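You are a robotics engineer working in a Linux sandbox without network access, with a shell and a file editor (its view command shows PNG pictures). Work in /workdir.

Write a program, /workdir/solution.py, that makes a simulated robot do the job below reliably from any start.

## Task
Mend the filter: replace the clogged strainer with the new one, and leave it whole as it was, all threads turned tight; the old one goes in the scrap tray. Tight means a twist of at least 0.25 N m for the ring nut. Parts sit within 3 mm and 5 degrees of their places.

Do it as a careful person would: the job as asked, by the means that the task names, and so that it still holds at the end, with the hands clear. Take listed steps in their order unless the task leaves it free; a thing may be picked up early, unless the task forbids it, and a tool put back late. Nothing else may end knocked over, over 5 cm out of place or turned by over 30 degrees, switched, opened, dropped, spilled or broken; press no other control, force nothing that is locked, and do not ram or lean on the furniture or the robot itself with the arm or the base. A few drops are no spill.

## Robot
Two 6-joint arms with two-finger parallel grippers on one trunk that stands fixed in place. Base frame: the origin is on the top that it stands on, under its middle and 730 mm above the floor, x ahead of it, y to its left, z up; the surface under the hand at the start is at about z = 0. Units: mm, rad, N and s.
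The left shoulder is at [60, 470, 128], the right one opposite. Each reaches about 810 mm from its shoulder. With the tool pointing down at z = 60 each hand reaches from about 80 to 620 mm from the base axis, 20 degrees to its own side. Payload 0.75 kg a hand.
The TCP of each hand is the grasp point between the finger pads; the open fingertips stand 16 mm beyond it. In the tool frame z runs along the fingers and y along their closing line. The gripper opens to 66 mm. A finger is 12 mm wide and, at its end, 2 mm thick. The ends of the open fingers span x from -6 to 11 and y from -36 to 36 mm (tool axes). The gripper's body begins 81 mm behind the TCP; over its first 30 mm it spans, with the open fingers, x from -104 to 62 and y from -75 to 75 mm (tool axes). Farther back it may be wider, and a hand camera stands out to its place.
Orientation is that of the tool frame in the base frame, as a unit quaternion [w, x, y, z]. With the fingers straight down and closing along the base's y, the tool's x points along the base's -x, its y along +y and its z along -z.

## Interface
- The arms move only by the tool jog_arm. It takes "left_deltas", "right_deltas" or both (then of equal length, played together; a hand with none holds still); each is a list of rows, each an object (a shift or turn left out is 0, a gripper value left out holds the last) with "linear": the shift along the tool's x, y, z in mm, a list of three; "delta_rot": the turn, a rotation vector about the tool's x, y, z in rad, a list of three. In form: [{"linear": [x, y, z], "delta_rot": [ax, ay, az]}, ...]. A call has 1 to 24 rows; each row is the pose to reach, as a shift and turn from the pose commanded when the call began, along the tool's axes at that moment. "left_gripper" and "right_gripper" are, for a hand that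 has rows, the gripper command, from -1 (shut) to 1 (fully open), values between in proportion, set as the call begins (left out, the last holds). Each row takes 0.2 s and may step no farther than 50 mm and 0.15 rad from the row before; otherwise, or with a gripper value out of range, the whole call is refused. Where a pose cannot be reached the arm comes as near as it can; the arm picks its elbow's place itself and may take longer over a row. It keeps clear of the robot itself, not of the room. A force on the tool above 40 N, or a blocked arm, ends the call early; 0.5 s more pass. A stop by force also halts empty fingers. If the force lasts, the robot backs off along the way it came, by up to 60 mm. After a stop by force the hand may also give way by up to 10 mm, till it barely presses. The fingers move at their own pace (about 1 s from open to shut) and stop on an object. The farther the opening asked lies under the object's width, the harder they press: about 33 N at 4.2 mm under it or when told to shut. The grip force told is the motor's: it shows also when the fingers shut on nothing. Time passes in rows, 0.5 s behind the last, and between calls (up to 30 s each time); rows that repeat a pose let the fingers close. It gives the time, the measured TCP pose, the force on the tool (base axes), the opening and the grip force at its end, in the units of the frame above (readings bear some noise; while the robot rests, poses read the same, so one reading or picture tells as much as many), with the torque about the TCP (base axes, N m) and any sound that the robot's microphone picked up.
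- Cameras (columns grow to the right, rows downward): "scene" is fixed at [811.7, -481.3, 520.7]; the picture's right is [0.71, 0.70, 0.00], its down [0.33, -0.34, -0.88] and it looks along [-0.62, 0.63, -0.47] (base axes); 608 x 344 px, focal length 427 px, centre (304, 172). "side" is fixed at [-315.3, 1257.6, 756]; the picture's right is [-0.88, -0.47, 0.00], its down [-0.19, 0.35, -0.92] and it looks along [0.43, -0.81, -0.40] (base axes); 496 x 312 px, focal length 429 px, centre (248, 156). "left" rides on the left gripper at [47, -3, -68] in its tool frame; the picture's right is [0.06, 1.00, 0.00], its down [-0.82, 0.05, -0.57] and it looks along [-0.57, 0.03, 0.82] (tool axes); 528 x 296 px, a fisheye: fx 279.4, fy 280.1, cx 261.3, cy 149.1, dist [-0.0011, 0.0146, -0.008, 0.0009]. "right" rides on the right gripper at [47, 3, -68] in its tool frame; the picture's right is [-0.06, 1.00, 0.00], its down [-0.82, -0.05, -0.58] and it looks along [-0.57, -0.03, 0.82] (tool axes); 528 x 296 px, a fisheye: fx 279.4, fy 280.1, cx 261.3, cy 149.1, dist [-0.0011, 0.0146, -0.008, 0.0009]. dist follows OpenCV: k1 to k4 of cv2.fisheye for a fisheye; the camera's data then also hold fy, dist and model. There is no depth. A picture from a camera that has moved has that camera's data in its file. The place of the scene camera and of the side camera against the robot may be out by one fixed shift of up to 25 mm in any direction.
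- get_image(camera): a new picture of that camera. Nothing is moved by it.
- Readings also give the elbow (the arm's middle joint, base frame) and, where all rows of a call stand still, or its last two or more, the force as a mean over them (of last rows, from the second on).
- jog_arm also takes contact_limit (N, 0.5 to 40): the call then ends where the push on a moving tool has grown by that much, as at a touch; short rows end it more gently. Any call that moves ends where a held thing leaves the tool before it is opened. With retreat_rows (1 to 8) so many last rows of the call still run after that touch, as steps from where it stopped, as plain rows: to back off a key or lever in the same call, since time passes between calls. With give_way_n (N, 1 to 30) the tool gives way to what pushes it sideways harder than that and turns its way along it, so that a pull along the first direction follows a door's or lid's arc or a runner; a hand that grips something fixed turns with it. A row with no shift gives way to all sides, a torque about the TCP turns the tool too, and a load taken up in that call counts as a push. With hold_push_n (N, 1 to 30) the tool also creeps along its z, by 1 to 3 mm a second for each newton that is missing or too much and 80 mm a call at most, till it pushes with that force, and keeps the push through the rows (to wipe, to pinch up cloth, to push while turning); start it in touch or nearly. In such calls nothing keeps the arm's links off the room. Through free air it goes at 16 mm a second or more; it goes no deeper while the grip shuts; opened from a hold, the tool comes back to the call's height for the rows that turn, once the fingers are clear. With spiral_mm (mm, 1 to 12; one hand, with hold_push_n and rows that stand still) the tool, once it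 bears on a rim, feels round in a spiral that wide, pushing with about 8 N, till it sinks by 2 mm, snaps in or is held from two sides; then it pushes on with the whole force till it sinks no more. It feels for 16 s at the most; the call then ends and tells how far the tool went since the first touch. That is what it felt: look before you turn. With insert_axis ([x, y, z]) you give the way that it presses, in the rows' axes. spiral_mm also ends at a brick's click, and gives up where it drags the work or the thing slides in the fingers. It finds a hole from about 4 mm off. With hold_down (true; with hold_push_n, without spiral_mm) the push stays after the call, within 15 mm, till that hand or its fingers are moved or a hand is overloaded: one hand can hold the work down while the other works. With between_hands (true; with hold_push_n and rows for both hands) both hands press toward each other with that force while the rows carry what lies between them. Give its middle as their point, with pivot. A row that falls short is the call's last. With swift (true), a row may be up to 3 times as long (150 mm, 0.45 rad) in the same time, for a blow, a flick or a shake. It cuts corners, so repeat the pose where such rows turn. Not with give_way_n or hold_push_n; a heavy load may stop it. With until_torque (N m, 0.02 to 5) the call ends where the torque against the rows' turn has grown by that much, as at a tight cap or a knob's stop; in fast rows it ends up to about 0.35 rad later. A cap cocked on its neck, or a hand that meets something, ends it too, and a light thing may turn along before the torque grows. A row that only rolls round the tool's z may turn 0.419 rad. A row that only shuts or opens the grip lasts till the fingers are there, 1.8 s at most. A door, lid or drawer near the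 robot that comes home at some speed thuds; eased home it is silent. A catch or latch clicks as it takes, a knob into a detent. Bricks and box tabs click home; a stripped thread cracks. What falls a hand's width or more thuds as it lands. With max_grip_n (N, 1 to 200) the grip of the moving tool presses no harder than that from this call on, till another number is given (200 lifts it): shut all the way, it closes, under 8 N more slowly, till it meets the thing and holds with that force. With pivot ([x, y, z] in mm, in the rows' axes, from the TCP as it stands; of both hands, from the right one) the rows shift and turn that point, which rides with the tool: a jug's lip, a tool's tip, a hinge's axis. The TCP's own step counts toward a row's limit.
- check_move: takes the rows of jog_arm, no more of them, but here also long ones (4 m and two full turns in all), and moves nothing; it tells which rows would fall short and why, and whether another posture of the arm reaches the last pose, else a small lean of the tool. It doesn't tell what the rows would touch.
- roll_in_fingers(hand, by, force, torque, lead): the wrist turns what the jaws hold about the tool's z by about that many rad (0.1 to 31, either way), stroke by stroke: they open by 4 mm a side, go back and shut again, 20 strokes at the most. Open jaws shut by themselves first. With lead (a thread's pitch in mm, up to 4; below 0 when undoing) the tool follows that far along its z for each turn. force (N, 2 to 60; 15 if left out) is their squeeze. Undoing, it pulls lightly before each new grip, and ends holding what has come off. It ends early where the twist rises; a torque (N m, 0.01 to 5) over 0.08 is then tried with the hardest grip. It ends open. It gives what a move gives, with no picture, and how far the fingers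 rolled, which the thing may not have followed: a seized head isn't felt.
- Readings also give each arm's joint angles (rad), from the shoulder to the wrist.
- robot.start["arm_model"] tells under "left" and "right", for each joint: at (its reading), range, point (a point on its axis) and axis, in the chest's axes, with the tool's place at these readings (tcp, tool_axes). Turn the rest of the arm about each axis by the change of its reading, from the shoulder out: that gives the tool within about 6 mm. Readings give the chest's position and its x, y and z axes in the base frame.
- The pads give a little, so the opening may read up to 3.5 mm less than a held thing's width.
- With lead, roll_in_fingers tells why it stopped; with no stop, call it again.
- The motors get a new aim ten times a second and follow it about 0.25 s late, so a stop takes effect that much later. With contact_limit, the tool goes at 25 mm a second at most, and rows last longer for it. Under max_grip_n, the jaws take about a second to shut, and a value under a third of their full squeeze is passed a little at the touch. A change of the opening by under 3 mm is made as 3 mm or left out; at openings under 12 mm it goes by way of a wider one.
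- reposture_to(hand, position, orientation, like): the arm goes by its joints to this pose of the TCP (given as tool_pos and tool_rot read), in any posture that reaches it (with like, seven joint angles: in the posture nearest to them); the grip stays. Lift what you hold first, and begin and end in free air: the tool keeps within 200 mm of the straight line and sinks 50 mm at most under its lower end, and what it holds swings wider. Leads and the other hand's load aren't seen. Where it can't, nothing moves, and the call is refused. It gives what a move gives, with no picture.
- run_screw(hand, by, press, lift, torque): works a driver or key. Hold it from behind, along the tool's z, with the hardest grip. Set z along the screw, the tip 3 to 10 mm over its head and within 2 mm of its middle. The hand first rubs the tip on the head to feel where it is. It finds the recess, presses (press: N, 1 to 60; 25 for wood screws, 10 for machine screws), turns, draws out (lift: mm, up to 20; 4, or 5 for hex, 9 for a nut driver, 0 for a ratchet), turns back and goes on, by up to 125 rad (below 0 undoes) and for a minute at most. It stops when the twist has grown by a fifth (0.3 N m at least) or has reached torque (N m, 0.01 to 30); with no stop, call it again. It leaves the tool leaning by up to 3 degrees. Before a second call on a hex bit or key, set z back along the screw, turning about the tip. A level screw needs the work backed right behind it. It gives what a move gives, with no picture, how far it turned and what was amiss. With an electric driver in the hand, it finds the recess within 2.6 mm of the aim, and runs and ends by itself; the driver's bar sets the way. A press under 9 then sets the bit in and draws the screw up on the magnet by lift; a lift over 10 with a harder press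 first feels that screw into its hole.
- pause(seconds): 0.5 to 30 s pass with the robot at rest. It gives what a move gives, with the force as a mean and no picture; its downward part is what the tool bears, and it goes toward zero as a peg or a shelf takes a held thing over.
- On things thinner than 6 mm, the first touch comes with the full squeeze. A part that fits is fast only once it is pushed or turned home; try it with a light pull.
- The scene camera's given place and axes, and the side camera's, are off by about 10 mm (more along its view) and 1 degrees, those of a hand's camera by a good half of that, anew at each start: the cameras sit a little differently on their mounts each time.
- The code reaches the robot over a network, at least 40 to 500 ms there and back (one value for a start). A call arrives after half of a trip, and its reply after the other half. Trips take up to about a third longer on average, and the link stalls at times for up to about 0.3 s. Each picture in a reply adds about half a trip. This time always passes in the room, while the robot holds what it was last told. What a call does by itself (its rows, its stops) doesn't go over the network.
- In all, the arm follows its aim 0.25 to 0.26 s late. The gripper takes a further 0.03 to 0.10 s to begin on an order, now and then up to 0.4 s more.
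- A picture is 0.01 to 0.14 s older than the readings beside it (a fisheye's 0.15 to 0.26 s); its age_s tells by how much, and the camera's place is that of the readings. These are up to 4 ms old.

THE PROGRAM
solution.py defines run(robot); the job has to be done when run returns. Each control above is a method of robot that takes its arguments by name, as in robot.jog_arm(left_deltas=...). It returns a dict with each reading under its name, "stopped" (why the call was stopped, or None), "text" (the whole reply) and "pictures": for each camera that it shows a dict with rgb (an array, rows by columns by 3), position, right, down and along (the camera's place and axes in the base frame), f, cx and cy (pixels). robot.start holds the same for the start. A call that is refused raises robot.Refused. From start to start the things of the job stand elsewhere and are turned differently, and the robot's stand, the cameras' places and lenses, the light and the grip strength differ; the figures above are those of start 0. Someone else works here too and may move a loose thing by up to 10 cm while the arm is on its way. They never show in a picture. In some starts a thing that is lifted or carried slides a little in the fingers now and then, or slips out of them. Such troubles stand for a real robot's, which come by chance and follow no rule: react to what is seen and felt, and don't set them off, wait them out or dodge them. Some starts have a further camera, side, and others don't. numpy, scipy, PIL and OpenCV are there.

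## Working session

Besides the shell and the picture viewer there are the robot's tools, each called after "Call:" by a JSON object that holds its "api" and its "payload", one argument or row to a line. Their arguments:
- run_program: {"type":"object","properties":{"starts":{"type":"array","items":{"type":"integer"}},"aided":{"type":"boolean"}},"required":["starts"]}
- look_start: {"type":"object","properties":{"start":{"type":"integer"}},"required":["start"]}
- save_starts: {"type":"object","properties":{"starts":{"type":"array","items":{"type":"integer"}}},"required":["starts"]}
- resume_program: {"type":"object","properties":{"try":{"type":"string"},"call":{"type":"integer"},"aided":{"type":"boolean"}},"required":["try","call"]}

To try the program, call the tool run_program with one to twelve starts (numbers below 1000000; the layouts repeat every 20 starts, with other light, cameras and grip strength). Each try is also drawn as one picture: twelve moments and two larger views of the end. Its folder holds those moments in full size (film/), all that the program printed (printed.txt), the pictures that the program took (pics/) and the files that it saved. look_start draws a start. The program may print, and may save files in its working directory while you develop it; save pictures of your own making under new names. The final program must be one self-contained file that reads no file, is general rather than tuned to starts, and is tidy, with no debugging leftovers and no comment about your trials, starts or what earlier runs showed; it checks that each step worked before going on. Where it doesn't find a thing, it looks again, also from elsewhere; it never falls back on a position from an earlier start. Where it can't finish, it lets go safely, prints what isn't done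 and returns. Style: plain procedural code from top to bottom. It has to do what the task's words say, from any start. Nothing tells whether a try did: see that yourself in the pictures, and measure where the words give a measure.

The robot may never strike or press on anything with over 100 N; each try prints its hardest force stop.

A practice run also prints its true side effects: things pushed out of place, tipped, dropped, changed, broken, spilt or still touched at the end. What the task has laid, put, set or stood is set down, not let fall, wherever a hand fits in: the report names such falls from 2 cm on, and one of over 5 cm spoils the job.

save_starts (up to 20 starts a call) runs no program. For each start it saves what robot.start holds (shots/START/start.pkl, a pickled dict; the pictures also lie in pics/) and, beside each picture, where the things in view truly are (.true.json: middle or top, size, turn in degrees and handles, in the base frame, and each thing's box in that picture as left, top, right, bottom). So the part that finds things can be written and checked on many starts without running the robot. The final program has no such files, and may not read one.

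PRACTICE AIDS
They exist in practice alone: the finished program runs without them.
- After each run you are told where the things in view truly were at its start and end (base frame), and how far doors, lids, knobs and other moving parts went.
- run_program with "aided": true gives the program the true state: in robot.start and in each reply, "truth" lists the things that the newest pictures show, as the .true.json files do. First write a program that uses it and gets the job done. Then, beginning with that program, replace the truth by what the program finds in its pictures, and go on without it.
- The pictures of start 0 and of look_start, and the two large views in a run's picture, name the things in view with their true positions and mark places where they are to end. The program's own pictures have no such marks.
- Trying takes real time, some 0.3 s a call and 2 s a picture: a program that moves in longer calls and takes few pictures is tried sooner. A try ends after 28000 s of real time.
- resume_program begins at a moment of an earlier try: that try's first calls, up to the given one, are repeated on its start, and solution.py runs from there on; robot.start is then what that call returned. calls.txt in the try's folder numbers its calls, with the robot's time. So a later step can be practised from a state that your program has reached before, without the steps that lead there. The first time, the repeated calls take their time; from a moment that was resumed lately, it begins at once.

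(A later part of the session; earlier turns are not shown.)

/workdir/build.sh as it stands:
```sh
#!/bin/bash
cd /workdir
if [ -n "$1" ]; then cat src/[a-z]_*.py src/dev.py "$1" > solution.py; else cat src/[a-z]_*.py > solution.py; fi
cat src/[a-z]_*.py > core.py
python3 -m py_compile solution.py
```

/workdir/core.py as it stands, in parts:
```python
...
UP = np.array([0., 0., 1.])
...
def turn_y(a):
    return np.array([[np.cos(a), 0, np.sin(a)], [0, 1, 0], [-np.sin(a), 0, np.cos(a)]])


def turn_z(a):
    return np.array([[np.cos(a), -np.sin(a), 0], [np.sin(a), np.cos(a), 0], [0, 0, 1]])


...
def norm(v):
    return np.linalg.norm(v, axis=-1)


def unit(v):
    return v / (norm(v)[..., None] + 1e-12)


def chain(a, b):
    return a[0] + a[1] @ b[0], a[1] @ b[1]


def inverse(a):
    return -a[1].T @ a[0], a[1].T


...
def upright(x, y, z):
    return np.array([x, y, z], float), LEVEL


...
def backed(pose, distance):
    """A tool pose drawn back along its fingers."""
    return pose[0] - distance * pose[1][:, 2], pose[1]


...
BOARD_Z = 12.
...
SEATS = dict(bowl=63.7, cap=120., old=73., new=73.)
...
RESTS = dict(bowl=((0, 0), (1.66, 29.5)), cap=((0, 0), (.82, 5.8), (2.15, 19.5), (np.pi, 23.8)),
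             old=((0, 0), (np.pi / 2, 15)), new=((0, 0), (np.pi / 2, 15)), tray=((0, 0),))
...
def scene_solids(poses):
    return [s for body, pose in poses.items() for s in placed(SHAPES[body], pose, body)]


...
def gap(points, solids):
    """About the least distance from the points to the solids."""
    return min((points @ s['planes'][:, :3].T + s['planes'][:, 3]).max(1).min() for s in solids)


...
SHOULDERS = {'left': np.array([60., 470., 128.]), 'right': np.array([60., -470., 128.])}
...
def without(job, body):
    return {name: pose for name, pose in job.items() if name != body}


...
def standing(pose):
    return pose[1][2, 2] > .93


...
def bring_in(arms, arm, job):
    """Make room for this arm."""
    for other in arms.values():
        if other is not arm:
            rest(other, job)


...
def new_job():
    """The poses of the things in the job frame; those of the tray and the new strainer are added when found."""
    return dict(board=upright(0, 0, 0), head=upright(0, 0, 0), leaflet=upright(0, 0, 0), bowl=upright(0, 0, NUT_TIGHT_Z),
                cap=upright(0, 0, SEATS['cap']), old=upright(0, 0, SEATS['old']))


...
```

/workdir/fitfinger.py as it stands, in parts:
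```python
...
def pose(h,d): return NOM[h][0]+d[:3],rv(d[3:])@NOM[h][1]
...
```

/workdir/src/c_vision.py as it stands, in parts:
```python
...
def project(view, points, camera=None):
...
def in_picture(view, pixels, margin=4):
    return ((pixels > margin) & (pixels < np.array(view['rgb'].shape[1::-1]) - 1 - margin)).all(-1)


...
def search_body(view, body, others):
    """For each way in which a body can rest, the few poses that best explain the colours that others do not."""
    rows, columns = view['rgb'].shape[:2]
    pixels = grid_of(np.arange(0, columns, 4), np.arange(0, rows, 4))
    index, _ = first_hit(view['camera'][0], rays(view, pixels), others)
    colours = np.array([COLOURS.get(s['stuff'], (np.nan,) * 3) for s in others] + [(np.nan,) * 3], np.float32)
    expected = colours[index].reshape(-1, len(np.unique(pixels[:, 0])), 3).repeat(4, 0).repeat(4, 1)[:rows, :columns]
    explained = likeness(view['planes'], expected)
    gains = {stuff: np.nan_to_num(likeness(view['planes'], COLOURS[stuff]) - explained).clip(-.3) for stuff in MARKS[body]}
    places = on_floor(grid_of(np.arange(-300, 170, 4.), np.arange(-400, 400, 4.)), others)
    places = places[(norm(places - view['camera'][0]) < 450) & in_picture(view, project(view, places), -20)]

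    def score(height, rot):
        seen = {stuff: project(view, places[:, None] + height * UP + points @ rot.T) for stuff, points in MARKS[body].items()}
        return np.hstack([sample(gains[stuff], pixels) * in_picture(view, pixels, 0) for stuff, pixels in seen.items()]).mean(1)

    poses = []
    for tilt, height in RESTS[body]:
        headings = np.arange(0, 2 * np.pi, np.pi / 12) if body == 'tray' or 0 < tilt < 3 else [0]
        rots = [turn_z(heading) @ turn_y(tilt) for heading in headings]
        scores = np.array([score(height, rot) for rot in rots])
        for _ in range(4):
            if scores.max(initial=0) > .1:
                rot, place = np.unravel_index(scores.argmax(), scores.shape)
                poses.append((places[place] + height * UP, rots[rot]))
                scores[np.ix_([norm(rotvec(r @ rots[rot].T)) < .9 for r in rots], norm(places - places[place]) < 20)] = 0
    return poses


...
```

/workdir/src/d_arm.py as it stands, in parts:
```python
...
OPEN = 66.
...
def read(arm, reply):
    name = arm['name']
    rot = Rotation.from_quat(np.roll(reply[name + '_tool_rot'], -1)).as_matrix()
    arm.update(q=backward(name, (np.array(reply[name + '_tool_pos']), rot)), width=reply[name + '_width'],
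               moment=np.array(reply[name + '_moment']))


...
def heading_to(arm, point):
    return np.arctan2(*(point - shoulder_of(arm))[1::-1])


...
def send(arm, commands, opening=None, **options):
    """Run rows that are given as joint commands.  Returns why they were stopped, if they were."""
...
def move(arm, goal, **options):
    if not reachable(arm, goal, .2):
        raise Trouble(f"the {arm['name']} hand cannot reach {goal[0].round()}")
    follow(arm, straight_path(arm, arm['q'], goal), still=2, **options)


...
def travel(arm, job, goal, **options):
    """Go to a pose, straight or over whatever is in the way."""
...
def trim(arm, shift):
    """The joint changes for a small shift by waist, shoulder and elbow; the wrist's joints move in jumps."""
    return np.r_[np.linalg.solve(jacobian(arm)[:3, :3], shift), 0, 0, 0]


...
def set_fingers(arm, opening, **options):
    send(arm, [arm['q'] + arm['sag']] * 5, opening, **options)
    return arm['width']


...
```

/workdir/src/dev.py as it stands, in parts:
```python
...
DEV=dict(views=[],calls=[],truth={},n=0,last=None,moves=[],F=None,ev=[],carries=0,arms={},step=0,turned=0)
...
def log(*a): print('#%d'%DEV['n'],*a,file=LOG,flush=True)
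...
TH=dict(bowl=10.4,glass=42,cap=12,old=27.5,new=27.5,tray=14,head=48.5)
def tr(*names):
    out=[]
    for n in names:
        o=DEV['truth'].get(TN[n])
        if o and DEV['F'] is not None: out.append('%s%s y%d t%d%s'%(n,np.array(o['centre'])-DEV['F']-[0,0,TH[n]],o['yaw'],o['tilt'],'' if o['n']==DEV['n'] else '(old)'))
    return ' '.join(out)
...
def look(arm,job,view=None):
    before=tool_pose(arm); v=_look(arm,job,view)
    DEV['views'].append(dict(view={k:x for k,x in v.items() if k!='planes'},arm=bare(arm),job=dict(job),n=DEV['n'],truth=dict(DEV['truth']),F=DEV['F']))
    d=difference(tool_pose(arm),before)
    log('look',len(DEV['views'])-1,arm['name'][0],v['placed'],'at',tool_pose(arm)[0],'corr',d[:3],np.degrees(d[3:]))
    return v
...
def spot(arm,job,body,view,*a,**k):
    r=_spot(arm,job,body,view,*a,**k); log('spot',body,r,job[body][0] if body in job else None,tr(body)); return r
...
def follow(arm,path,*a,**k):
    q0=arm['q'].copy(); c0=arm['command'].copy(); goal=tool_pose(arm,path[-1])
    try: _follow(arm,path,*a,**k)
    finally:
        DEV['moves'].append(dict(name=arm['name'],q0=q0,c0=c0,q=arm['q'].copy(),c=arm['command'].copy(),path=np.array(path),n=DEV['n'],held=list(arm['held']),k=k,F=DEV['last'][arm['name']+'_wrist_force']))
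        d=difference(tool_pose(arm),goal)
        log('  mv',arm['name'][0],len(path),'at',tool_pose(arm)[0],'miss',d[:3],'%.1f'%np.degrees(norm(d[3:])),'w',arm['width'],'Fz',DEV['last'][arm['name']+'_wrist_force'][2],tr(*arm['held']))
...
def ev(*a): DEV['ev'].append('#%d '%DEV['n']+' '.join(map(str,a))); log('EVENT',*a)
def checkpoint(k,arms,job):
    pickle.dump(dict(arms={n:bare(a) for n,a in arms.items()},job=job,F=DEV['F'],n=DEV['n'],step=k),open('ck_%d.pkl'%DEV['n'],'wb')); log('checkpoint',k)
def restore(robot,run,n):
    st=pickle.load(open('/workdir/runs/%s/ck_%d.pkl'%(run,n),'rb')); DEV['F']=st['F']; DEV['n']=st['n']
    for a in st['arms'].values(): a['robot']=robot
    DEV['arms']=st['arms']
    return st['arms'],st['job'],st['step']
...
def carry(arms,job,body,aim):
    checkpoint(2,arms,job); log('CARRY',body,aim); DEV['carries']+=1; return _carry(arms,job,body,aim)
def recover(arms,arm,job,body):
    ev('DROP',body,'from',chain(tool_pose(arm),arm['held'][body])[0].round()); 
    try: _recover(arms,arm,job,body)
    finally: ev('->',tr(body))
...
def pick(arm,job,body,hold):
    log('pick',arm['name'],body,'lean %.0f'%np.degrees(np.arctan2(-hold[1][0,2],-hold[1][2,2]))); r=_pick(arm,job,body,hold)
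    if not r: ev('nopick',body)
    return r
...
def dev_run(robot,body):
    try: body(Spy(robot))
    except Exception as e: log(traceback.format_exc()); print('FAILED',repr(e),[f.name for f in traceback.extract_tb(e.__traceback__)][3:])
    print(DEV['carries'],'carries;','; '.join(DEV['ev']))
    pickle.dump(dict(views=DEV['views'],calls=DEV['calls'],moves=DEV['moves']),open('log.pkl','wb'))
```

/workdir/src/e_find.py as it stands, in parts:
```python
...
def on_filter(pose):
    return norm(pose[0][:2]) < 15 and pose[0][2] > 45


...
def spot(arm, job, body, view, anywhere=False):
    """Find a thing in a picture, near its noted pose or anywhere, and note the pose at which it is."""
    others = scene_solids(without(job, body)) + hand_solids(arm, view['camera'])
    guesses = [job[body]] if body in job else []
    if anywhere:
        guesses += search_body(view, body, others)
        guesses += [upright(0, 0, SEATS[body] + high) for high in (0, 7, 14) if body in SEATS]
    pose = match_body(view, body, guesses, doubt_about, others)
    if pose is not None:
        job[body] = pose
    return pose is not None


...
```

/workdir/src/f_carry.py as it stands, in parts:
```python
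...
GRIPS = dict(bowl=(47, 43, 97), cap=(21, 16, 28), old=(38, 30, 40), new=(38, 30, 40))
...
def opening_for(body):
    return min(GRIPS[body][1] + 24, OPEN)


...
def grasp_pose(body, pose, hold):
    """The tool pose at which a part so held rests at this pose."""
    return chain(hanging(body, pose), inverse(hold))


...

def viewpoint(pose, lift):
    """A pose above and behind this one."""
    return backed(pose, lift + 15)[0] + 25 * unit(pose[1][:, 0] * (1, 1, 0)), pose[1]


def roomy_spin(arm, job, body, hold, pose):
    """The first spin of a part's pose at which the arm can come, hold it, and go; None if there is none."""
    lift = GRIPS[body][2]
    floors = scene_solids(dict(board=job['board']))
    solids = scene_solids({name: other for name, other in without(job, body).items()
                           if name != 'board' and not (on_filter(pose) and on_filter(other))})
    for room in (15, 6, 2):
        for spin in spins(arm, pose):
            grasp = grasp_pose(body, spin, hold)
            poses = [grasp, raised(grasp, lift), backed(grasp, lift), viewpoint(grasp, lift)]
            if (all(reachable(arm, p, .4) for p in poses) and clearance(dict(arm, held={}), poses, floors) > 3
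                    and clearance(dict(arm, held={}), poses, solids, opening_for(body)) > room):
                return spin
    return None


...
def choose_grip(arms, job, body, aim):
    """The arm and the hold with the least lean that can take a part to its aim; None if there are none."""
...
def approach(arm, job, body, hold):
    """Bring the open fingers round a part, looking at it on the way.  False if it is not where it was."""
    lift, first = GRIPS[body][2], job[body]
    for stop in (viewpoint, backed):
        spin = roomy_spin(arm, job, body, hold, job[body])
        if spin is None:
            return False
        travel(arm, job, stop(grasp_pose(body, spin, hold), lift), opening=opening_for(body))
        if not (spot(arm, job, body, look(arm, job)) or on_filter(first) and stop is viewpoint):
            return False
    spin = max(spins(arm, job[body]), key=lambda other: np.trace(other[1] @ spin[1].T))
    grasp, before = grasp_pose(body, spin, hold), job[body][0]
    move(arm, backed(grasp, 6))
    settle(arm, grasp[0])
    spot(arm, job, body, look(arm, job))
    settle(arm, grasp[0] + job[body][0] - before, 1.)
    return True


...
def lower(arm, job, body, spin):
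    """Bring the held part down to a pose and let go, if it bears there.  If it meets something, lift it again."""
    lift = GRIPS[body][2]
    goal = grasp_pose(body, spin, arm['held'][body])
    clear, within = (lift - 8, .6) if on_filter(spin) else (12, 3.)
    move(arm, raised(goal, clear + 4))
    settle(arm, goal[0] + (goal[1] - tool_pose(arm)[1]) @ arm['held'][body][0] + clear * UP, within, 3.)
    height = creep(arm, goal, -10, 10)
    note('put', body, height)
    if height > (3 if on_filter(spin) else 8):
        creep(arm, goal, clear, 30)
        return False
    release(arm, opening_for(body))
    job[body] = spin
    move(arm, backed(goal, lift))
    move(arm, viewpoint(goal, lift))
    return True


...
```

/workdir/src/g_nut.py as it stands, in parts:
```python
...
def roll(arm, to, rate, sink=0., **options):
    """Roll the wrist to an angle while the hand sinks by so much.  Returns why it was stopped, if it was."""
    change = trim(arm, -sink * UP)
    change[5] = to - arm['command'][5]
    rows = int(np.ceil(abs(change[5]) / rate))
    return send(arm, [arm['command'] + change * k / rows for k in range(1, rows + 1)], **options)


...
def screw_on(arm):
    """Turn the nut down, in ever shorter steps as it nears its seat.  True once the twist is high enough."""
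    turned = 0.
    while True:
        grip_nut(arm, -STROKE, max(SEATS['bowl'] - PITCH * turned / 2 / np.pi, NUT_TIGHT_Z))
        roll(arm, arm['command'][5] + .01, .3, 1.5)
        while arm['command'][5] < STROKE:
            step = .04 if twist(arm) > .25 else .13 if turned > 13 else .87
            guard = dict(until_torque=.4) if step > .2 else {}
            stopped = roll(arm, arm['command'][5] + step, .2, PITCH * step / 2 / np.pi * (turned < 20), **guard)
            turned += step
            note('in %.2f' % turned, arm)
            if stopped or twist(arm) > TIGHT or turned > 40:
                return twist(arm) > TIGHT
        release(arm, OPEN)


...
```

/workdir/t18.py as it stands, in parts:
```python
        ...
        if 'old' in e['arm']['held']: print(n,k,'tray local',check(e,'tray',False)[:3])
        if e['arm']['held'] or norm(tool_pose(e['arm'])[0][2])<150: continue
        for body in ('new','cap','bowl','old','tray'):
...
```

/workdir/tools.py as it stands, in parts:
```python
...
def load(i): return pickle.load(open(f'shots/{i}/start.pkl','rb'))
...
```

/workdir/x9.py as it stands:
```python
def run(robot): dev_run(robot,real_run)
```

```bash
cd /workdir && sed -i "s/norm(tool_pose(e\['arm'\])\[0\]\[2\])<150/tool_pose(e['arm'])[0][2]<150/" t18.py; export OMP_NUM_THREADS=1; (python3 t18.py 41 51 > o1.txt 2>&1 & python3 t18.py 43 54 > o2.txt 2>&1; wait); cat o1.txt o2.txt
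```

```text
41 1 tray miss True  d 505 t 0.7
41 3 new miss True  d 378 t 2.0
41 5 new miss True  d 429 t 1.9
41 15 new miss True  d 401 t 3.0
41 15 tray miss True  d 268 t 1.8
41 25 tray local (True, True, np.float64(0.8657511668934095))
41 26 tray local (True, False, np.float64(0.7768620262905122))
41 {('new', 'good'): 7, ('bowl', 'good'): 8, ('tray', 'miss'): 2, ('new', 'none'): 4, ('tray', 'none'): 7, ('new', 'miss'): 3, ('tray', 'good'): 1, ('cap', 'good'): 2, ('cap', 'none'): 1, ('bowl', 'none'): 2, ('old', 'none'): 3}
51 1 tray miss True  d 508 t 0.7
51 2 new miss True  d 314 t 1.9
51 2 tray WRONG False 37 mm tilt 0 d 414 t 1.2
51 3 new WRONG True 19 mm tilt 90 d 373 t 1.9
51 5 new miss True  d 401 t 1.1
51 15 new WRONG True 110 mm tilt 0 d 388 t 2.5
51 15 cap miss True  d 294 t 1.5
51 15 tray miss True  d 309 t 2.0
51 25 tray local (True, True, np.float64(0.7763953957062094))
51 26 tray local (True, False, np.float64(1.3325559376401788))
51 {('new', 'good'): 12, ('bowl', 'good'): 6, ('tray', 'miss'): 2, ('new', 'miss'): 2, ('tray', 'WRONG'): 1, ('new', 'WRONG'): 2, ('tray', 'good'): 2, ('tray', 'none'): 4, ('bowl', 'none'): 3, ('cap', 'miss'): 1, ('new', 'none'): 2, ('cap', 'good'): 1, ('cap', 'none'): 1, ('old', 'none'): 1}
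43 1 new miss True  d 355 t 1.9
43 1 tray miss True  d 506 t 1.0
43 12 tray WRONG True 18 mm tilt 0 d 373 t 1.5
43 18 tray WRONG False 19 mm tilt 0 d 350 t 1.6
43 23 new WRONG False 112 mm tilt 1 d 177 t 2.4
43 24 new WRONG False 112 mm tilt 1 d 166 t 2.7
43 26 tray local (True, True, np.float64(1.0050793090985624))
43 27 tray local (True, False, np.float64(0.9041184306143838))
43 42 bowl miss True  d 208 t 1.5
43 42 old miss True  d 477 t 1.4
43 {('new', 'miss'): 1, ('bowl', 'good'): 6, ('tray', 'miss'): 1, ('new', 'good'): 10, ('tray', 'none'): 6, ('new', 'none'): 2, ('tray', 'good'): 1, ('bowl', 'none'): 3, ('tray', 'WRONG'): 2, ('cap', 'good'): 3, ('new', 'WRONG'): 2, ('old', 'good'): 1, ('bowl', 'miss'): 1, ('old', 'miss'): 1}
54 1 tray miss True  d 506 t 0.9
54 4 new miss True  d 264 t 1.2
54 5 new miss True  d 396 t 1.2
54 15 new WRONG True 19 mm tilt 90 d 397 t 3.1
54 15 cap miss True  d 300 t 1.6
54 15 tray miss True  d 524 t 1.2
54 18 tray WRONG False 7 mm tilt 0 d 329 t 1.7
54 25 tray local (True, False, np.float64(0.9307873294034483))
54 33 bowl WRONG False 159 mm tilt 95 d 232 t 1.4
54 33 old WRONG True 7 mm tilt 0 d 367 t 1.5
54 39 tray WRONG False 18 mm tilt 0 d 385 t 1.7
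54 {('new', 'good'): 12, ('bowl', 'good'): 6, ('tray', 'miss'): 2, ('tray', 'none'): 4, ('new', 'miss'): 2, ('tray', 'good'): 2, ('bowl', 'none'): 3, ('new', 'WRONG'): 1, ('cap', 'miss'): 1, ('cap', 'good'): 2, ('tray', 'WRONG'): 2, ('cap', 'none'): 1, ('bowl', 'WRONG'): 1, ('old', 'WRONG'): 1, ('old', 'none'): 1}
```

```bash
cd /workdir && python3 - <<'E'
p='src/c_vision.py'; s=open(p).read()
def rep(a,b):
    global s
    assert s.count(a)==1,a
    s=s.replace(a,b)
rep('''    places = places[(norm(places - view['camera'][0]) < 450) & in_picture(view, project(view, places), -20)]
''','''    places = np.vstack([places] + [(SEATS[body] + high) * UP for high in (0, 4, 8, 12) if body in SEATS])
    places = places[(norm(places - view['camera'][0]) < 450) & in_picture(view, project(view, places), -20)]
''')
open(p,'w').write(s)
p='src/e_find.py'; s=open(p).read()
rep('''    guesses = [job[body]] if body in job else []
    if anywhere:
        guesses += search_body(view, body, others)
        guesses += [upright(0, 0, SEATS[body] + high) for high in (0, 7, 14) if body in SEATS]
''','''    guesses = search_body(view, body, others) if anywhere else [job[body]]
''')
open(p,'w').write(s)
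E
./build.sh x9.py; export OMP_NUM_THREADS=1; (python3 t18.py 41 51 > o1.txt 2>&1 & python3 t18.py 43 54 > o2.txt 2>&1; wait); cat o1.txt o2.txt | grep -v "tray\b.*d [0-9]\|local"
```

```text
41 3 new miss True  d 378 t 2.0
41 3 bowl WRONG False 282 mm tilt 95 d 304 t 0.8
41 5 new miss True  d 429 t 2.3
41 15 new miss True  d 401 t 2.7
41 39 cap WRONG True 4 mm tilt 179 d 147 t 2.2
41 {('new', 'good'): 7, ('bowl', 'none'): 6, ('tray', 'miss'): 2, ('new', 'none'): 4, ('tray', 'none'): 7, ('new', 'miss'): 3, ('bowl', 'WRONG'): 1, ('bowl', 'good'): 3, ('tray', 'good'): 1, ('cap', 'good'): 1, ('cap', 'none'): 1, ('old', 'none'): 3, ('cap', 'WRONG'): 1}
51 2 new miss True  d 314 t 1.7
51 3 new WRONG True 19 mm tilt 90 d 373 t 1.7
51 5 new miss True  d 401 t 1.0
51 15 new miss True  d 388 t 1.9
51 15 cap miss True  d 294 t 1.8
51 {('new', 'good'): 12, ('bowl', 'none'): 6, ('tray', 'miss'): 2, ('new', 'miss'): 3, ('tray', 'WRONG'): 1, ('new', 'WRONG'): 1, ('bowl', 'good'): 3, ('tray', 'good'): 2, ('tray', 'none'): 4, ('cap', 'miss'): 1, ('new', 'none'): 2, ('cap', 'good'): 1, ('cap', 'none'): 1, ('old', 'none'): 1}
43 1 new miss True  d 355 t 1.9
43 24 old WRONG True 93 mm tilt 90 d 126 t 1.2
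43 42 bowl miss True  d 208 t 1.3
43 42 old miss True  d 477 t 1.2
43 {('new', 'miss'): 1, ('bowl', 'good'): 4, ('tray', 'miss'): 1, ('new', 'good'): 10, ('bowl', 'none'): 5, ('tray', 'none'): 6, ('new', 'none'): 4, ('tray', 'good'): 1, ('tray', 'WRONG'): 2, ('cap', 'good'): 3, ('old', 'WRONG'): 1, ('bowl', 'miss'): 1, ('old', 'miss'): 1}
54 4 new miss True  d 264 t 1.1
54 5 new miss True  d 396 t 1.0
54 15 new WRONG True 19 mm tilt 90 d 397 t 2.5
54 15 cap miss True  d 300 t 1.9
54 33 bowl WRONG False 159 mm tilt 95 d 232 t 0.9
54 33 old WRONG True 7 mm tilt 0 d 367 t 1.2
54 {('new', 'good'): 12, ('bowl', 'good'): 5, ('tray', 'miss'): 2, ('bowl', 'none'): 4, ('tray', 'none'): 4, ('new', 'miss'): 2, ('tray', 'good'): 2, ('new', 'WRONG'): 1, ('cap', 'miss'): 1, ('cap', 'good'): 2, ('tray', 'WRONG'): 2, ('cap', 'none'): 1, ('bowl', 'WRONG'): 1, ('old', 'WRONG'): 1, ('old', 'none'): 1}
```

```bash
cd /workdir && python3 - <<'E'
p='src/c_vision.py'; s=open(p).read()
def rep(a,b):
    global s
    assert s.count(a)==1,a
    s=s.replace(a,b)
rep('''    places = np.vstack([places] + [(SEATS[body] + high) * UP for high in (0, 4, 8, 12) if body in SEATS])
''','')
open(p,'w').write(s)
p='src/e_find.py'; s=open(p).read()
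rep('''    guesses = search_body(view, body, others) if anywhere else [job[body]]
''','''    guesses = search_body(view, body, others) if anywhere else [job[body]]
    if anywhere and body in SEATS and not (body == 'new' and on_filter(job['old'])):
        guesses += [upright(0, 0, SEATS[body] + high) for high in (0, 7, 14)]
''')
open(p,'w').write(s)
E
./build.sh x9.py
```

```text
(no output)
```

Call:
{"api": "run_program", "payload": {
  "starts": [74,75,78],
  "aided": true
}}

```text
start 74: the program ran to its end; ended at 563 s after 440 calls; force stops 0; side effects: none; picture: runs/016_start74/film.png
truly, at the start (base frame, mm): strainer middle [457.0, 68.0, 40.0], turned -71.0 degrees; swirl cap middle [375.0, 70.0, 132.0], turned -90.0 degrees; filter bowl middle [375.0, 70.0, 109.0], turned -90.0 degrees; ring nut middle [375.0, 70.0, 67.0], turned -90.0 degrees; clogged strainer middle [375.0, 70.0, 101.0], turned -90.0 degrees; scrap tray top [415.0, -145.0, 16.0], turned -90.0 degrees; filter head middle [375.0, 70.0, 49.0], turned -90.0 degrees; scrap tray middle [415.0, -145.0, 26.0], turned -90.0 degrees; water filter job board middle [355.0, 70.0, 10.0], turned -90.0 degrees; leaflet middle [637.0, 70.0, 133.0], turned -90.0 degrees
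truly, at the end (base frame, mm): strainer middle [375.0, 70.0, 101.0], turned -78.0 degrees; swirl cap middle [375.0, 71.0, 132.0], turned -73.0 degrees; filter bowl middle [376.0, 70.0, 109.0], turned -96.0 degrees; ring nut middle [375.0, 70.0, 67.0], turned -133.0 degrees; clogged strainer middle [415.0, -147.0, 44.0], turned -91.0 degrees; scrap tray top [415.0, -145.0, 16.0], turned -90.0 degrees; scrap tray middle [415.0, -145.0, 26.0], turned -90.0 degrees; filter head middle [375.0, 70.0, 49.0], turned -90.0 degrees; water filter job board middle [355.0, 70.0, 10.0], turned -90.0 degrees
6 carries; #180 slid old [1.1 1.7 2.5]; #431 tight True 0.69 M0.59 in 19.97

start 75: the program ran to its end; ended at 444 s after 266 calls; force stops 0; side effects: none; picture: runs/016_start75/film.png
truly, at the start (base frame, mm): strainer middle [321.0, 186.0, 40.0], turned 142.0 degrees; swirl cap middle [275.0, -30.0, 132.0], turned -90.0 degrees; filter bowl middle [275.0, -30.0, 109.0], turned -90.0 degrees; ring nut middle [275.0, -30.0, 67.0], turned -90.0 degrees; clogged strainer middle [275.0, -30.0, 101.0], turned -90.0 degrees; scrap tray top [315.0, -245.0, 16.0], turned -90.0 degrees; scrap tray middle [315.0, -245.0, 26.0], turned -90.0 degrees; filter head middle [275.0, -30.0, 49.0], turned -90.0 degrees; water filter job board middle [255.0, -30.0, 10.0], turned -90.0 degrees; leaflet middle [541.0, -37.0, 133.0], turned -91.0 degrees
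truly, at the end (base frame, mm): strainer middle [321.0, 186.0, 40.0], turned 142.0 degrees; swirl cap middle [274.0, -31.0, 132.0], turned -90.0 degrees; filter bowl middle [274.0, -30.0, 109.0], turned -90.0 degrees; ring nut middle [274.0, -30.0, 74.0], turned -44.0 degrees; clogged strainer middle [274.0, -31.0, 101.0], turned -90.0 degrees; scrap tray top [315.0, -245.0, 16.0], turned -90.0 degrees; scrap tray middle [315.0, -245.0, 26.0], turned -90.0 degrees; filter head middle [274.0, -31.0, 49.0], turned -90.0 degrees; water filter job board middle [255.0, -30.0, 10.0], turned -90.0 degrees
Stopped: the parts do not get where they belong.  Not done: put the clogged strainer in the scrap tray and refit the filter with the new one; tighten the ring nut
24 carries; #77 nopick bowl; #81 found bowl 2; #85 nopick bowl; #89 found bowl 2; #93 nopick bowl; #97 found bowl 2; #101 nopick bowl; #105 found bowl 2; #109 nopick bowl; #113 found bowl 2; #117 nopick bowl; #121 found bowl 2; #125 nopick bowl; #129 found bowl 2; #133 nopick bowl; #137 found bowl 2; #141 nopick bowl; #145 found bowl 2; #149 nopick bowl; #153 found bowl 2; #157 nopick bowl; #161 found bowl 2; #165 nopick bowl; #169 found bowl 2; #173 nopick bowl; #177 found bowl 2; #181 nopick bowl; #185 found bowl 2; #189 nopick bowl; #193 found bowl 2; #197 nopick bowl; #201 found bowl 2; #205 nopick bowl; #209 found bowl 2; #213 nopick bowl; #217 found bowl 2; #221 nopick bowl; #225 found bowl 2; #229 nopick bowl; #233 found bowl 2; #237 nopick bowl; #241 found bowl 2; #245 nopick bowl; #249 found bowl 2; #253 nopick bowl; #257 found bowl 2; #261 nopick bowl; #265 found bowl 2

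start 78: the program ran to its end; ended at 733 s after 466 calls; force stops 0; side effects: none; picture: runs/016_start78/film.png
truly, at the start (base frame, mm): strainer middle [363.0, 287.0, 40.0], turned -174.0 degrees; swirl cap middle [375.0, 70.0, 132.0], turned -90.0 degrees; filter bowl middle [375.0, 70.0, 109.0], turned -90.0 degrees; ring nut middle [375.0, 70.0, 67.0], turned -90.0 degrees; clogged strainer middle [375.0, 70.0, 101.0], turned -90.0 degrees; scrap tray top [415.0, -145.0, 16.0], turned -90.0 degrees; filter head middle [375.0, 70.0, 49.0], turned -90.0 degrees; water filter job board middle [355.0, 70.0, 10.0], turned -90.0 degrees; scrap tray middle [415.0, -145.0, 26.0], turned -90.0 degrees; leaflet middle [637.0, 70.0, 133.0], turned -90.0 degrees
truly, at the end (base frame, mm): strainer middle [375.0, 69.0, 101.0], turned 165.0 degrees; swirl cap middle [376.0, 69.0, 132.0], turned -32.0 degrees; filter bowl middle [376.0, 70.0, 109.0], turned -91.0 degrees; ring nut middle [376.0, 69.0, 67.0], turned -90.0 degrees; clogged strainer middle [416.0, -144.0, 44.0], turned -91.0 degrees; scrap tray top [415.0, -145.0, 16.0], turned -90.0 degrees; scrap tray middle [415.0, -145.0, 26.0], turned -90.0 degrees; filter head middle [376.0, 69.0, 49.0], turned -90.0 degrees; water filter job board middle [355.0, 70.0, 10.0], turned -90.0 degrees
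8 carries; #78 nopick bowl; #82 found bowl 2; #255 MOVED cap [-138.0  239.0] [-101.0  175.0] since 254; #256 nopick cap; #260 found cap 2; #457 tight True 0.60 M0.57 in 19.71
```

```bash
cd /workdir && grep -n "CARRY" -A12 runs/016_start75/log.txt | head -16 | cut -c1-200; grep "CARRY" -A9 runs/016_start78/log.txt | head -10 | cut -c1-200; grep -B3 -A8 "MOVED" runs/016_start78/log.txt | cut -c1-200; grep -E " in 19| in 20|nut_height" runs/016_start7[48]/log.txt | cut -c1-190; python3 show.py 016_start75 "[11,12,13,14]" 1.2 "('bowl',)"
```

```text
65:#73 CARRY bowl board
66-#73 pick right bowl lean 10
67-#74   mv r 8 at [-20.1 -42.1 220.7] miss [-0.6 -2.2 -3.3] 0.6 w 66.0 Fz -6.4 
68-#75 look 12 r True at [-19.9 -41.8 220.8] corr [0.2 0.4 0.1] [0.0 0.0 0.0]
69-#75 spot bowl True [-0.1 -0.5 62.4] bowl[-1.0  0.0 63.6] y-44 t0
70-#76   mv r 4 at [ -7.8 -16.8 213.3] miss [-0.4 -1.4  4.8] 0.4 w 66.0 Fz -4.5 
71-#77 look 13 r True at [ -7.6 -16.7 213.4] corr [0.2 0.0 0.1] [ 0.0  0.0 -0.0]
72-#77 spot bowl False [-0.1 -0.5 62.4] bowl[-1.0  0.0 63.6] y-44 t0
73-#77 EVENT nopick bowl
74-#77 find bowl [-0.1 -0.5 62.4]
75-#78   mv r 7 at [-42.2 -86.0 237.5] miss [ 0.0  0.9 -0.5] 0.6 w 66.0 Fz 2.1 
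76-#79 look 14 r True at [-42.5 -86.1 237.6] corr [-0.2 -0.1  0.2] [ 0.0 -0.0 -0.0]
77-#79 spot bowl True [-0.0 -0.4 63.8] bowl[-1.0  0.0 63.6] y-44 t0
--
83:#81 CARRY bowl board
84-#81 pick right bowl lean 10
#74 CARRY bowl board
#74 pick left bowl lean 10
#75   mv l 8 at [-28.8  38.7 222.7] miss [-1.7  3.5 -1.6] 0.5 w 65.8 Fz -2.3 
#76 look 12 l True at [-28.6  38.8 222.8] corr [0.2 0.0 0.2] [-0.0 -0.0 -0.0]
#76 spot bowl True [-0.4  0.2 62.3] bowl[ 0.0  0.0 63.6] y-39 t0
#77   mv l 4 at [-11.0  13.7 214.7] miss [-0.5  0.3  6.3] 1.1 w 65.8 Fz -5.9 
#78 look 13 l True at [-11.1  13.9 214.8] corr [-0.0  0.2  0.1] [-0.0  0.0 -0.0]
#78 spot bowl False [-0.4  0.2 62.3] bowl[ 0.0  0.0 63.6] y-39 t0
#78 EVENT nopick bowl
#78 find bowl [-0.4  0.2 62.3]
#254 checkpoint 2
#254 CARRY cap filter
#254 pick left cap lean 10
#255 EVENT MOVED cap [-138.0  239.0] [-101.0  175.0] since 254
#255   mv l 23 at [-163.3  261.2   87.1] miss [-2.3  1.0  2.4] 0.9 w 39.5 Fz 4.8 
#256 look 40 l True at [-163.3  261.4   86.7] corr [ 0.0  0.1 -0.4] [-0.0 -0.0 -0.0]
#256 spot cap False [-137.6  238.1   11.1] cap[-98.0 170.0  12.0] y-77 t0
#256 EVENT nopick cap
#256 find cap [-137.6  238.1   11.1]
#257   mv l 12 at [-209.4  305.7  241.4] miss [-1.9  1.5  3.5] 1.8 w 65.5 Fz -5.3 
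#258 look 41 l True at [-210.2  305.7  241.4] corr [-0.8 -0.0 -0.1] [-0.0 -0.0  0.0]
#258 spot cap True [-97.3 169.7  11.6] cap[-98.0 170.0  12.0] y-77 t0
runs/016_start74/log.txt:#71 nut_height 63.74544376519324 bowl[ 0.0  0.0 63.6] y-47 t0
runs/016_start74/log.txt:#421 in 19.03 q5 0.78 lag [ 3.7  2.1  1.9 -5.5  3.7 12.3] M 0.06 at [-0.0 -1.0 83.7] w 55.4 bowl[ 0.0  0.0 57.6] y-82 t0 glass[ 1.0  0.0 67.0] y-96 t0
runs/016_start74/log.txt:#422 in 19.16 q5 0.91 lag [ 3.9  2.8  0.7 -6.2  5.0 12.0] M 0.05 at [-0.0 -1.0 83.7] w 55.4 bowl[ 0.0  0.0 57.6] y-89 t0 glass[ 1.0  0.0 67.0] y-96 t0
runs/016_start74/log.txt:#423 in 19.29 q5 1.04 lag [ 3.7  2.4  0.5 -5.1  4.3  9.9] M 0.08 at [-0.2 -0.9 83.4] w 55.7 bowl[ 0.0  0.0 57.6] y-97 t0 glass[ 1.0  0.0 67.0] y-96 t0
runs/016_start74/log.txt:#424 in 19.42 q5 1.17 lag [ 2.4  2.8 -0.0 -2.0  4.5  6.0] M 0.05 at [-0.2 -0.8 83.4] w 55.4 bowl[ 0.0  0.0 57.6] y-105 t0 glass[ 1.0  0.0 67.0] y-96 t0
runs/016_start74/log.txt:#425 in 19.55 q5 1.30 lag [ 2.8  3.3 -0.8 -2.8  5.0  8.5] M 0.08 at [-0.3 -0.8 83.4] w 55.4 bowl[ 0.0  0.0 57.6] y-112 t0 glass[ 1.0  0.0 67.0] y-96 t0
runs/016_start74/log.txt:#426 in 19.68 q5 1.43 lag [ 2.8  2.3  1.0 -2.1  2.0 14.8] M 0.06 at [-0.5 -0.7 83.4] w 55.4 bowl[ 0.0  0.0 57.6] y-119 t0 glass[ 1.0  0.0 67.0] y-96 t0
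runs/016_start74/log.txt:#427 in 19.81 q5 1.54 lag [ 1.7  3.4 -0.7 -0.9  2.0 29.5] M 0.25 at [-0.5 -0.2 83.4] w 55.4 bowl[ 0.0  0.0 57.6] y-126 t0 glass[ 1.0  0.0 67.0] y-96 t0
runs/016_start74/log.txt:#428 in 19.85 q5 1.57 lag [ 1.1  4.7 -3.2  0.9  4.6 37.0] M 0.35 at [-0.6 -0.2 83.3] w 55.4 bowl[ 0.0  0.0 56.6] y-127 t0 glass[ 1.0  0.0 67.0] y-96 t0
runs/016_start74/log.txt:#429 in 19.89 q5 1.61 lag [ 0.7  4.2 -2.4  1.9  3.7 40.4] M 0.35 at [-0.6 -0.2 83.3] w 55.4 bowl[ 0.0  0.0 56.6] y-130 t0 glass[ 1.0  0.0 67.0] y-96 t0
runs/016_start74/log.txt:#430 in 19.93 q5 1.64 lag [ 1.1  3.1 -0.5  0.6  1.0 51.9] M 0.46 at [-0.6 -0.1 83.3] w 55.4 bowl[ 0.0  0.0 56.6] y-131 t0 glass[ 1.0  0.0 67.0] y-96 t0
runs/016_start74/log.txt:#431 in 19.97 q5 1.67 lag [ 1.4  3.2 -0.6 -0.1  1.2 65.0] M 0.59 at [-0.6 -0.1 83.3] w 55.4 bowl[ 0.0  0.0 56.6] y-133 t0 glass[ 1.0  0.0 67.0] y-96 t0
runs/016_start74/log.txt:#431 EVENT tight True 0.69 M0.59 in 19.97
runs/016_start74/log.txt:#437 nut_height 57.13312888146784 bowl[ 0.0  0.0 56.6] y-133 t0
runs/016_start78/log.txt:#74 nut_height 63.45697205668513 bowl[ 0.0  0.0 63.6] y-39 t0
runs/016_start78/log.txt:#449 in 19.03 q5 0.78 lag [ 2.2  2.6  4.2 -3.6  0.1  8.0] M 0.09 at [ 1.4 -0.9 84.4] w 55.4 bowl[ 1.0  0.0 58.6] y-54 t1 glass[ 2.0  0.0 68.0] y-91 t1
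runs/016_start78/log.txt:#450 in 19.16 q5 0.91 lag [ 2.0  3.0  3.9 -3.7  0.2 11.5] M 0.12 at [ 1.5 -0.8 84.5] w 55.4 bowl[ 2.0  0.0 58.6] y-61 t1 glass[ 3.0  0.0 68.0] y-91 t1
runs/016_start78/log.txt:#451 in 19.29 q5 1.04 lag [ 1.7  1.6  6.9 -3.7 -2.8 15.2] M 0.14 at [ 1.7 -0.8 84.7] w 55.4 bowl[ 2.0  0.0 58.6] y-69 t2 glass[ 3.0  0.0 68.0] y-91 t2
runs/016_start78/log.txt:#452 in 19.42 q5 1.17 lag [ 0.6  0.5  8.6 -3.3 -2.9 16.9] M 0.14 at [ 2.2 -0.8 84.5] w 55.4 bowl[ 2.0  0.0 58.6] y-76 t2 glass[ 3.0  0.0 68.0] y-91 t2
runs/016_start78/log.txt:#453 in 19.55 q5 1.28 lag [ 0.3  0.5  8.9 -2.9 -2.4 30.8] M 0.24 at [ 2.4 -0.9 84.6] w 55.4 bowl[ 2.0  0.0 58.6] y-83 t2 glass[ 4.0  0.0 69.0] y-91 t2
runs/016_start78/log.txt:#454 in 19.59 q5 1.31 lag [-0.1  1.3  7.3 -1.9 -0.5 38.8] M 0.29 at [ 2.4 -0.9 84.5] w 55.4 bowl[ 2.0  0.0 58.6] y-84 t2 glass[ 4.0  0.0 69.0] y-91 t2
runs/016_start78/log.txt:#455 in 19.63 q5 1.35 lag [-0.2  0.7  8.0 -1.3 -1.6 45.5] M 0.34 at [ 2.3 -0.9 84.4] w 55.4 bowl[ 2.0  0.0 58.6] y-86 t2 glass[ 4.0  0.0 68.0] y-91 t2
runs/016_start78/log.txt:#456 in 19.67 q5 1.38 lag [-0.2  1.7  5.6 -0.3  0.7 51.1] M 0.46 at [ 2.1 -0.9 84.2] w 55.4 bowl[ 2.0  0.0 58.6] y-88 t2 glass[ 3.0  0.0 68.0] y-91 t2
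runs/016_start78/log.txt:#457 in 19.71 q5 1.41 lag [-1.5  2.4  4.3  2.8  1.7 58.7] M 0.57 at [ 2.1 -0.8 84.1] w 55.4 bowl[ 2.0  0.0 58.6] y-90 t2 glass[ 3.0  0.0 68.0] y-91 t2
runs/016_start78/log.txt:#457 EVENT tight True 0.60 M0.57 in 19.71
runs/016_start78/log.txt:#463 nut_height 57.46626821149118 bowl[ 1.0 -1.0 56.6] y-90 t0
```

View /workdir/v/a.png

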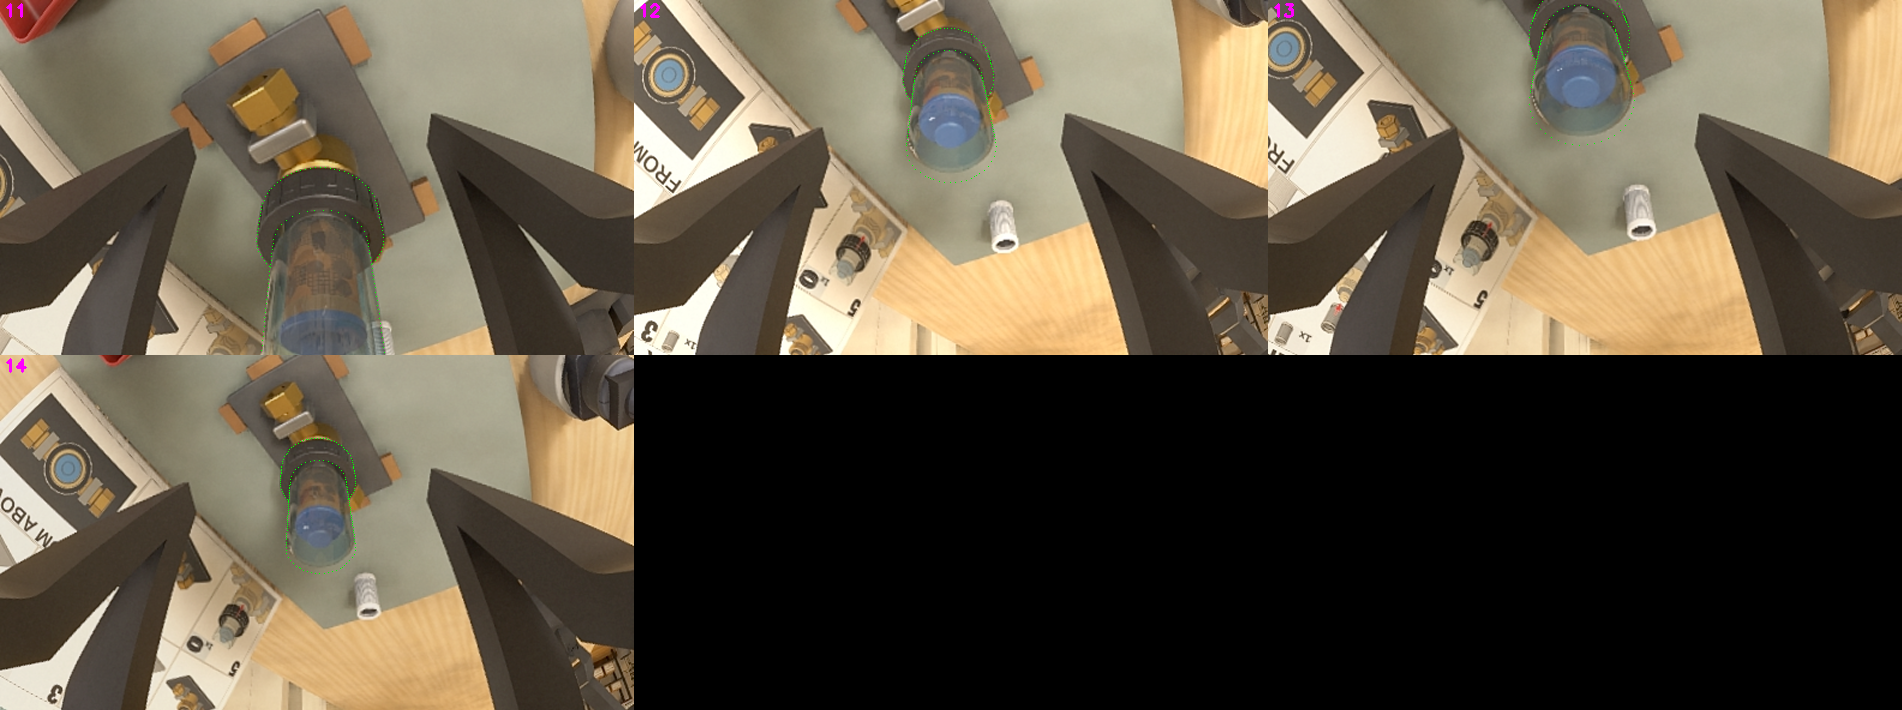

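```bash
cd /workdir && python3 - <<'E'
p='src/f_carry.py'; s=open(p).read()
def rep(a,b):
    global s
    assert s.count(a)==1,a
    s=s.replace(a,b)
rep('''def viewpoint(pose, lift):
    """A pose above and behind this one."""
    return backed(pose, lift + 15)[0] + 25 * unit(pose[1][:, 0] * (1, 1, 0)), pose[1]
''','''def viewpoint(pose, distance):
    """A tool pose drawn back so that what was between the fingers stays in view."""
    return chain(pose, upright(.3 * distance, 0, -distance))
''')
rep("backed(grasp, lift), viewpoint(grasp, lift)]","backed(grasp, lift), viewpoint(grasp, lift + 20)]")
rep('''    lift, first = GRIPS[body][2], job[body]
    for stop in (viewpoint, backed):
''','''    lift, seen = GRIPS[body][2], False
    for distance in (lift + 20, .7 * lift):
''')
rep('''stop(grasp_pose(body, spin, hold), lift), opening=opening_for(body))
        if not (spot(arm, job, body, look(arm, job)) or on_filter(first) and stop is viewpoint):
            return False
''','''viewpoint(grasp_pose(body, spin, hold), distance), opening=opening_for(body))
        seen = spot(arm, job, body, look(arm, job)) or seen and on_filter(job[body])
        if not seen and not on_filter(job[body]):
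            return False
    if not seen:
        return False
''')
rep("    move(arm, viewpoint(goal, lift))\n","    move(arm, viewpoint(goal, lift + 20))\n")
open(p,'w').write(s)
p='src/g_nut.py'; s=open(p).read()
rep("        roll(arm, arm['command'][5] + .01, .3, 1.5)\n","        follow(arm, [arm['q'] + trim(arm, -2.5 * UP)], free=False, still=0)\n")
open(p,'w').write(s)
p='src/dev.py'; s=open(p).read()
s=s.replace("'; '.join(DEV['ev']))","'; '.join(DEV['ev'][:16]))")
s+='''def knock(arms,job,body,tilt,swing,xy,up=6):
    arm,hold=_choose(arms,job,body); bring_in(arms,arm,job); assert pick(arm,job,body,hold)
    foot=np.r_[xy,BOARD_Z+up+dict(bowl=33,cap=12,new=11,old=11)[body]]
    spin=(foot,turn_z(heading_to(arm,foot)+swing)@turn_y(tilt))
    travel(arm,job,chain(spin,inverse(arm['held'][body]))); set_fingers(arm,OPEN); send(arm,[arm['command']]*6)
    recover(arms,arm,job,body); ev('seen',job[body][0]+job[body][1][:,2]*TH[body]-TH[body]*UP,np.degrees(np.arccos(job[body][1][2,2])).round())
def _choose(arms,job,body): return choose_grip(arms,job,body,'board')
def erect(arms,job,body):
    for _ in range(3):
        if standing(job[body]): break
        carry(arms,job,body,'board')
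    ev('end',tr(body))
'''
open(p,'w').write(s)
E
grep -E "CARRY" runs/016_start74/log.txt; cat > x10.py <<'E'
def test(robot):
    arms,job,step=restore(robot,'016_start74',CK); DEV['step']=2
    for body,tilt,swing,xy in (('new',-.7,0,(-60,200)),('cap',-.8,.3,(40,200)),('bowl',-.85,0,(-60,200))):
        try:
            knock(arms,job,body,tilt,swing,xy); checkpoint(2,arms,job); erect(arms,job,body)
        except Trouble as t: ev('TROUBLE',t); log(traceback.format_exc())
        print('; '.join(DEV['ev'])); DEV['ev']=[]
def run(robot): dev_run(robot,test)
E
echo "CK=$(grep 'CARRY new' runs/016_start74/log.txt | sed 's/#//; s/ .*//')" >> x10.py; tail -1 x10.py; ./build.sh x10.py
```

```text
#71 CARRY bowl board
#119 CARRY cap board
#152 CARRY old tray
#194 CARRY new filter
#245 CARRY cap filter
#283 CARRY bowl filter
CK=194
```

Call:
{"api": "resume_program", "payload": {
  "try": "016_start74",
  "call": 194,
  "aided": true
}}

```text
start 74: the program ran to its end; ended at 313 s after 25 calls; force stops 0; side effects: none; picture: runs/017_start74/film.png
truly, at the start (base frame, mm): strainer middle [457.0, 68.0, 40.0], turned -71.0 degrees; swirl cap middle [375.0, 70.0, 132.0], turned -90.0 degrees; filter bowl middle [375.0, 70.0, 109.0], turned -90.0 degrees; ring nut middle [375.0, 70.0, 67.0], turned -90.0 degrees; clogged strainer middle [375.0, 70.0, 101.0], turned -90.0 degrees; scrap tray top [415.0, -145.0, 16.0], turned -90.0 degrees; filter head middle [375.0, 70.0, 49.0], turned -90.0 degrees; scrap tray middle [415.0, -145.0, 26.0], turned -90.0 degrees; water filter job board middle [355.0, 70.0, 10.0], turned -90.0 degrees; leaflet middle [637.0, 70.0, 133.0], turned -90.0 degrees
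truly, at the end (base frame, mm): strainer middle [456.0, 67.0, 40.0], turned -70.0 degrees; swirl cap middle [356.0, 230.0, 24.0], turned -77.0 degrees; filter bowl middle [236.0, 188.0, 54.0], turned -97.0 degrees; ring nut middle [236.0, 189.0, 23.0], turned -54.0 degrees; clogged strainer middle [415.0, -147.0, 44.0], turned -91.0 degrees; scrap tray top [415.0, -145.0, 16.0], turned -90.0 degrees; filter head middle [375.0, 70.0, 49.0], turned -90.0 degrees; water filter job board middle [355.0, 70.0, 10.0], turned -90.0 degrees; leaflet middle [637.0, 70.0, 133.0], turned -90.0 degrees; scrap tray middle [415.0, -145.0, 26.0], turned -90.0 degrees
#217 TROUBLE the left hand has no clear way to [-84.0 219.0  66.0]
FAILED AssertionError() []
0 carries; #219 nopick cap
```

```bash
cd /workdir && cat > t19.py <<'E'
from core import *
import pickle,sys,time,collections
def mkarms(F):
    return {n:dict(name=n,base=upright(-F[0],-F[1],0),calibration=np.zeros(18),held={},q=np.zeros(6),width=66) for n in SHOULDERS}
def mkjob():
    j=new_job(); j['tray']=upright(40,-215,12); j['new']=upright(0,0,73); j['old']=upright(40,-215,16); j['cap']=upright(-140,240,12); j['bowl']=upright(-140,120,12); return j
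if __name__=='__main__':
  rng=np.random.default_rng(int(sys.argv[1]))
  for body,k in (('new',1),('bowl',1),('cap',1)):
    C=collections.Counter(); t=time.time()
    for i in range(25):
        F=(rng.choice([275,325,375]),rng.choice([-80,-30,20,70])); arms=mkarms(F); job=mkjob()
        if body=='new': job['cap']=upright(-140,240,12)
        while True:
            xy=rng.uniform((-170,-200),(110,260)); tilt,h=RESTS[body][k]; az=rng.uniform(-np.pi,np.pi)
            job[body]=(np.r_[xy,12+h],turn_z(az)@turn_y(tilt))
            if gap(np.concatenate([s['corners'] for s in scene_solids({body:job[body]})]),scene_solids(without(without(job,body),'board')))>10: break
        r=choose_grip(arms,job,body,'board')
        C['none' if r is None else round(np.degrees(np.arctan2(-r[1][1][0,2],-r[1][1][2,2])))]+=1
    print(body,dict(C),'%.1fs each'%((time.time()-t)/25))
E
export OMP_NUM_THREADS=1; (python3 t19.py 1 > o1.txt 2>&1 & python3 t19.py 2 > o2.txt 2>&1; wait); cat o1.txt o2.txt; python3 - <<'E'
import pickle
s=pickle.load(open('/workdir/shots/0/start.pkl','rb'))
print([j['range'] for j in s['arm_model']['left']['joints']] if 'joints' in s['arm_model']['left'] else s['arm_model']['left'])
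E
```

```text
new {60: 3, 50: 8, 'none': 8, -45: 3, 55: 2, -50: 1} 0.1s each
bowl {50: 9, 'none': 13, -45: 1, 55: 1, 60: 1} 0.1s each
cap {10: 5, 25: 1, 55: 2, 'none': 3, 15: 3, 45: 1, -30: 4, 50: 3, 20: 3} 0.3s each
new {'none': 18, 50: 5, 60: 1, -50: 1} 0.1s each
bowl {50: 7, 55: 5, 'none': 9, 60: 2, -45: 1, -50: 1} 0.1s each
cap {'none': 2, 50: 3, 25: 1, 20: 4, 35: 1, 10: 7, 55: 3, 15: 3, 30: 1} 0.2s each
{'at': [0.88942, 0.21223, 0.00017, 1.16885, 0.0007, 1.77552, 0.88488], 'range': [[-3.05433, 3.05433], [-1.81514, 1.22173], [0.0, 0.0], [0.03491, 3.10669], [-3.05433, 3.05433], [-1.8326, 2.19911], [-3.05433, 3.05433]], 'point': [[60.0, 470.0, -48.0], [60.0, 470.0, 0.0], [60.0, 470.0, 0.0], [136.5, 375.7, 280.8], [260.2, 223.2, 318.5], [322.0, 146.9, 337.4], [321.0, 148.0, 232.7]], 'axis': [[0.0, 0.0, -1.0], [0.7767, 0.6298, 0.0], [0.0, 0.0, 0.0], [0.7767, 0.6298, 0.0], [-0.6185, 0.7628, -0.1887], [0.7768, 0.6297, -0.0007], [0.0098, -0.0111, 0.9999]], 'slides': [False, False, False, False, False, False, False], 'tcp': [320.1, 149.1, 137.7], 'tool_axes': [[-1.0, 0.0039, 0.0091], [0.004, 0.9999, 0.011], [-0.009, 0.0111, -0.9999]]}
```

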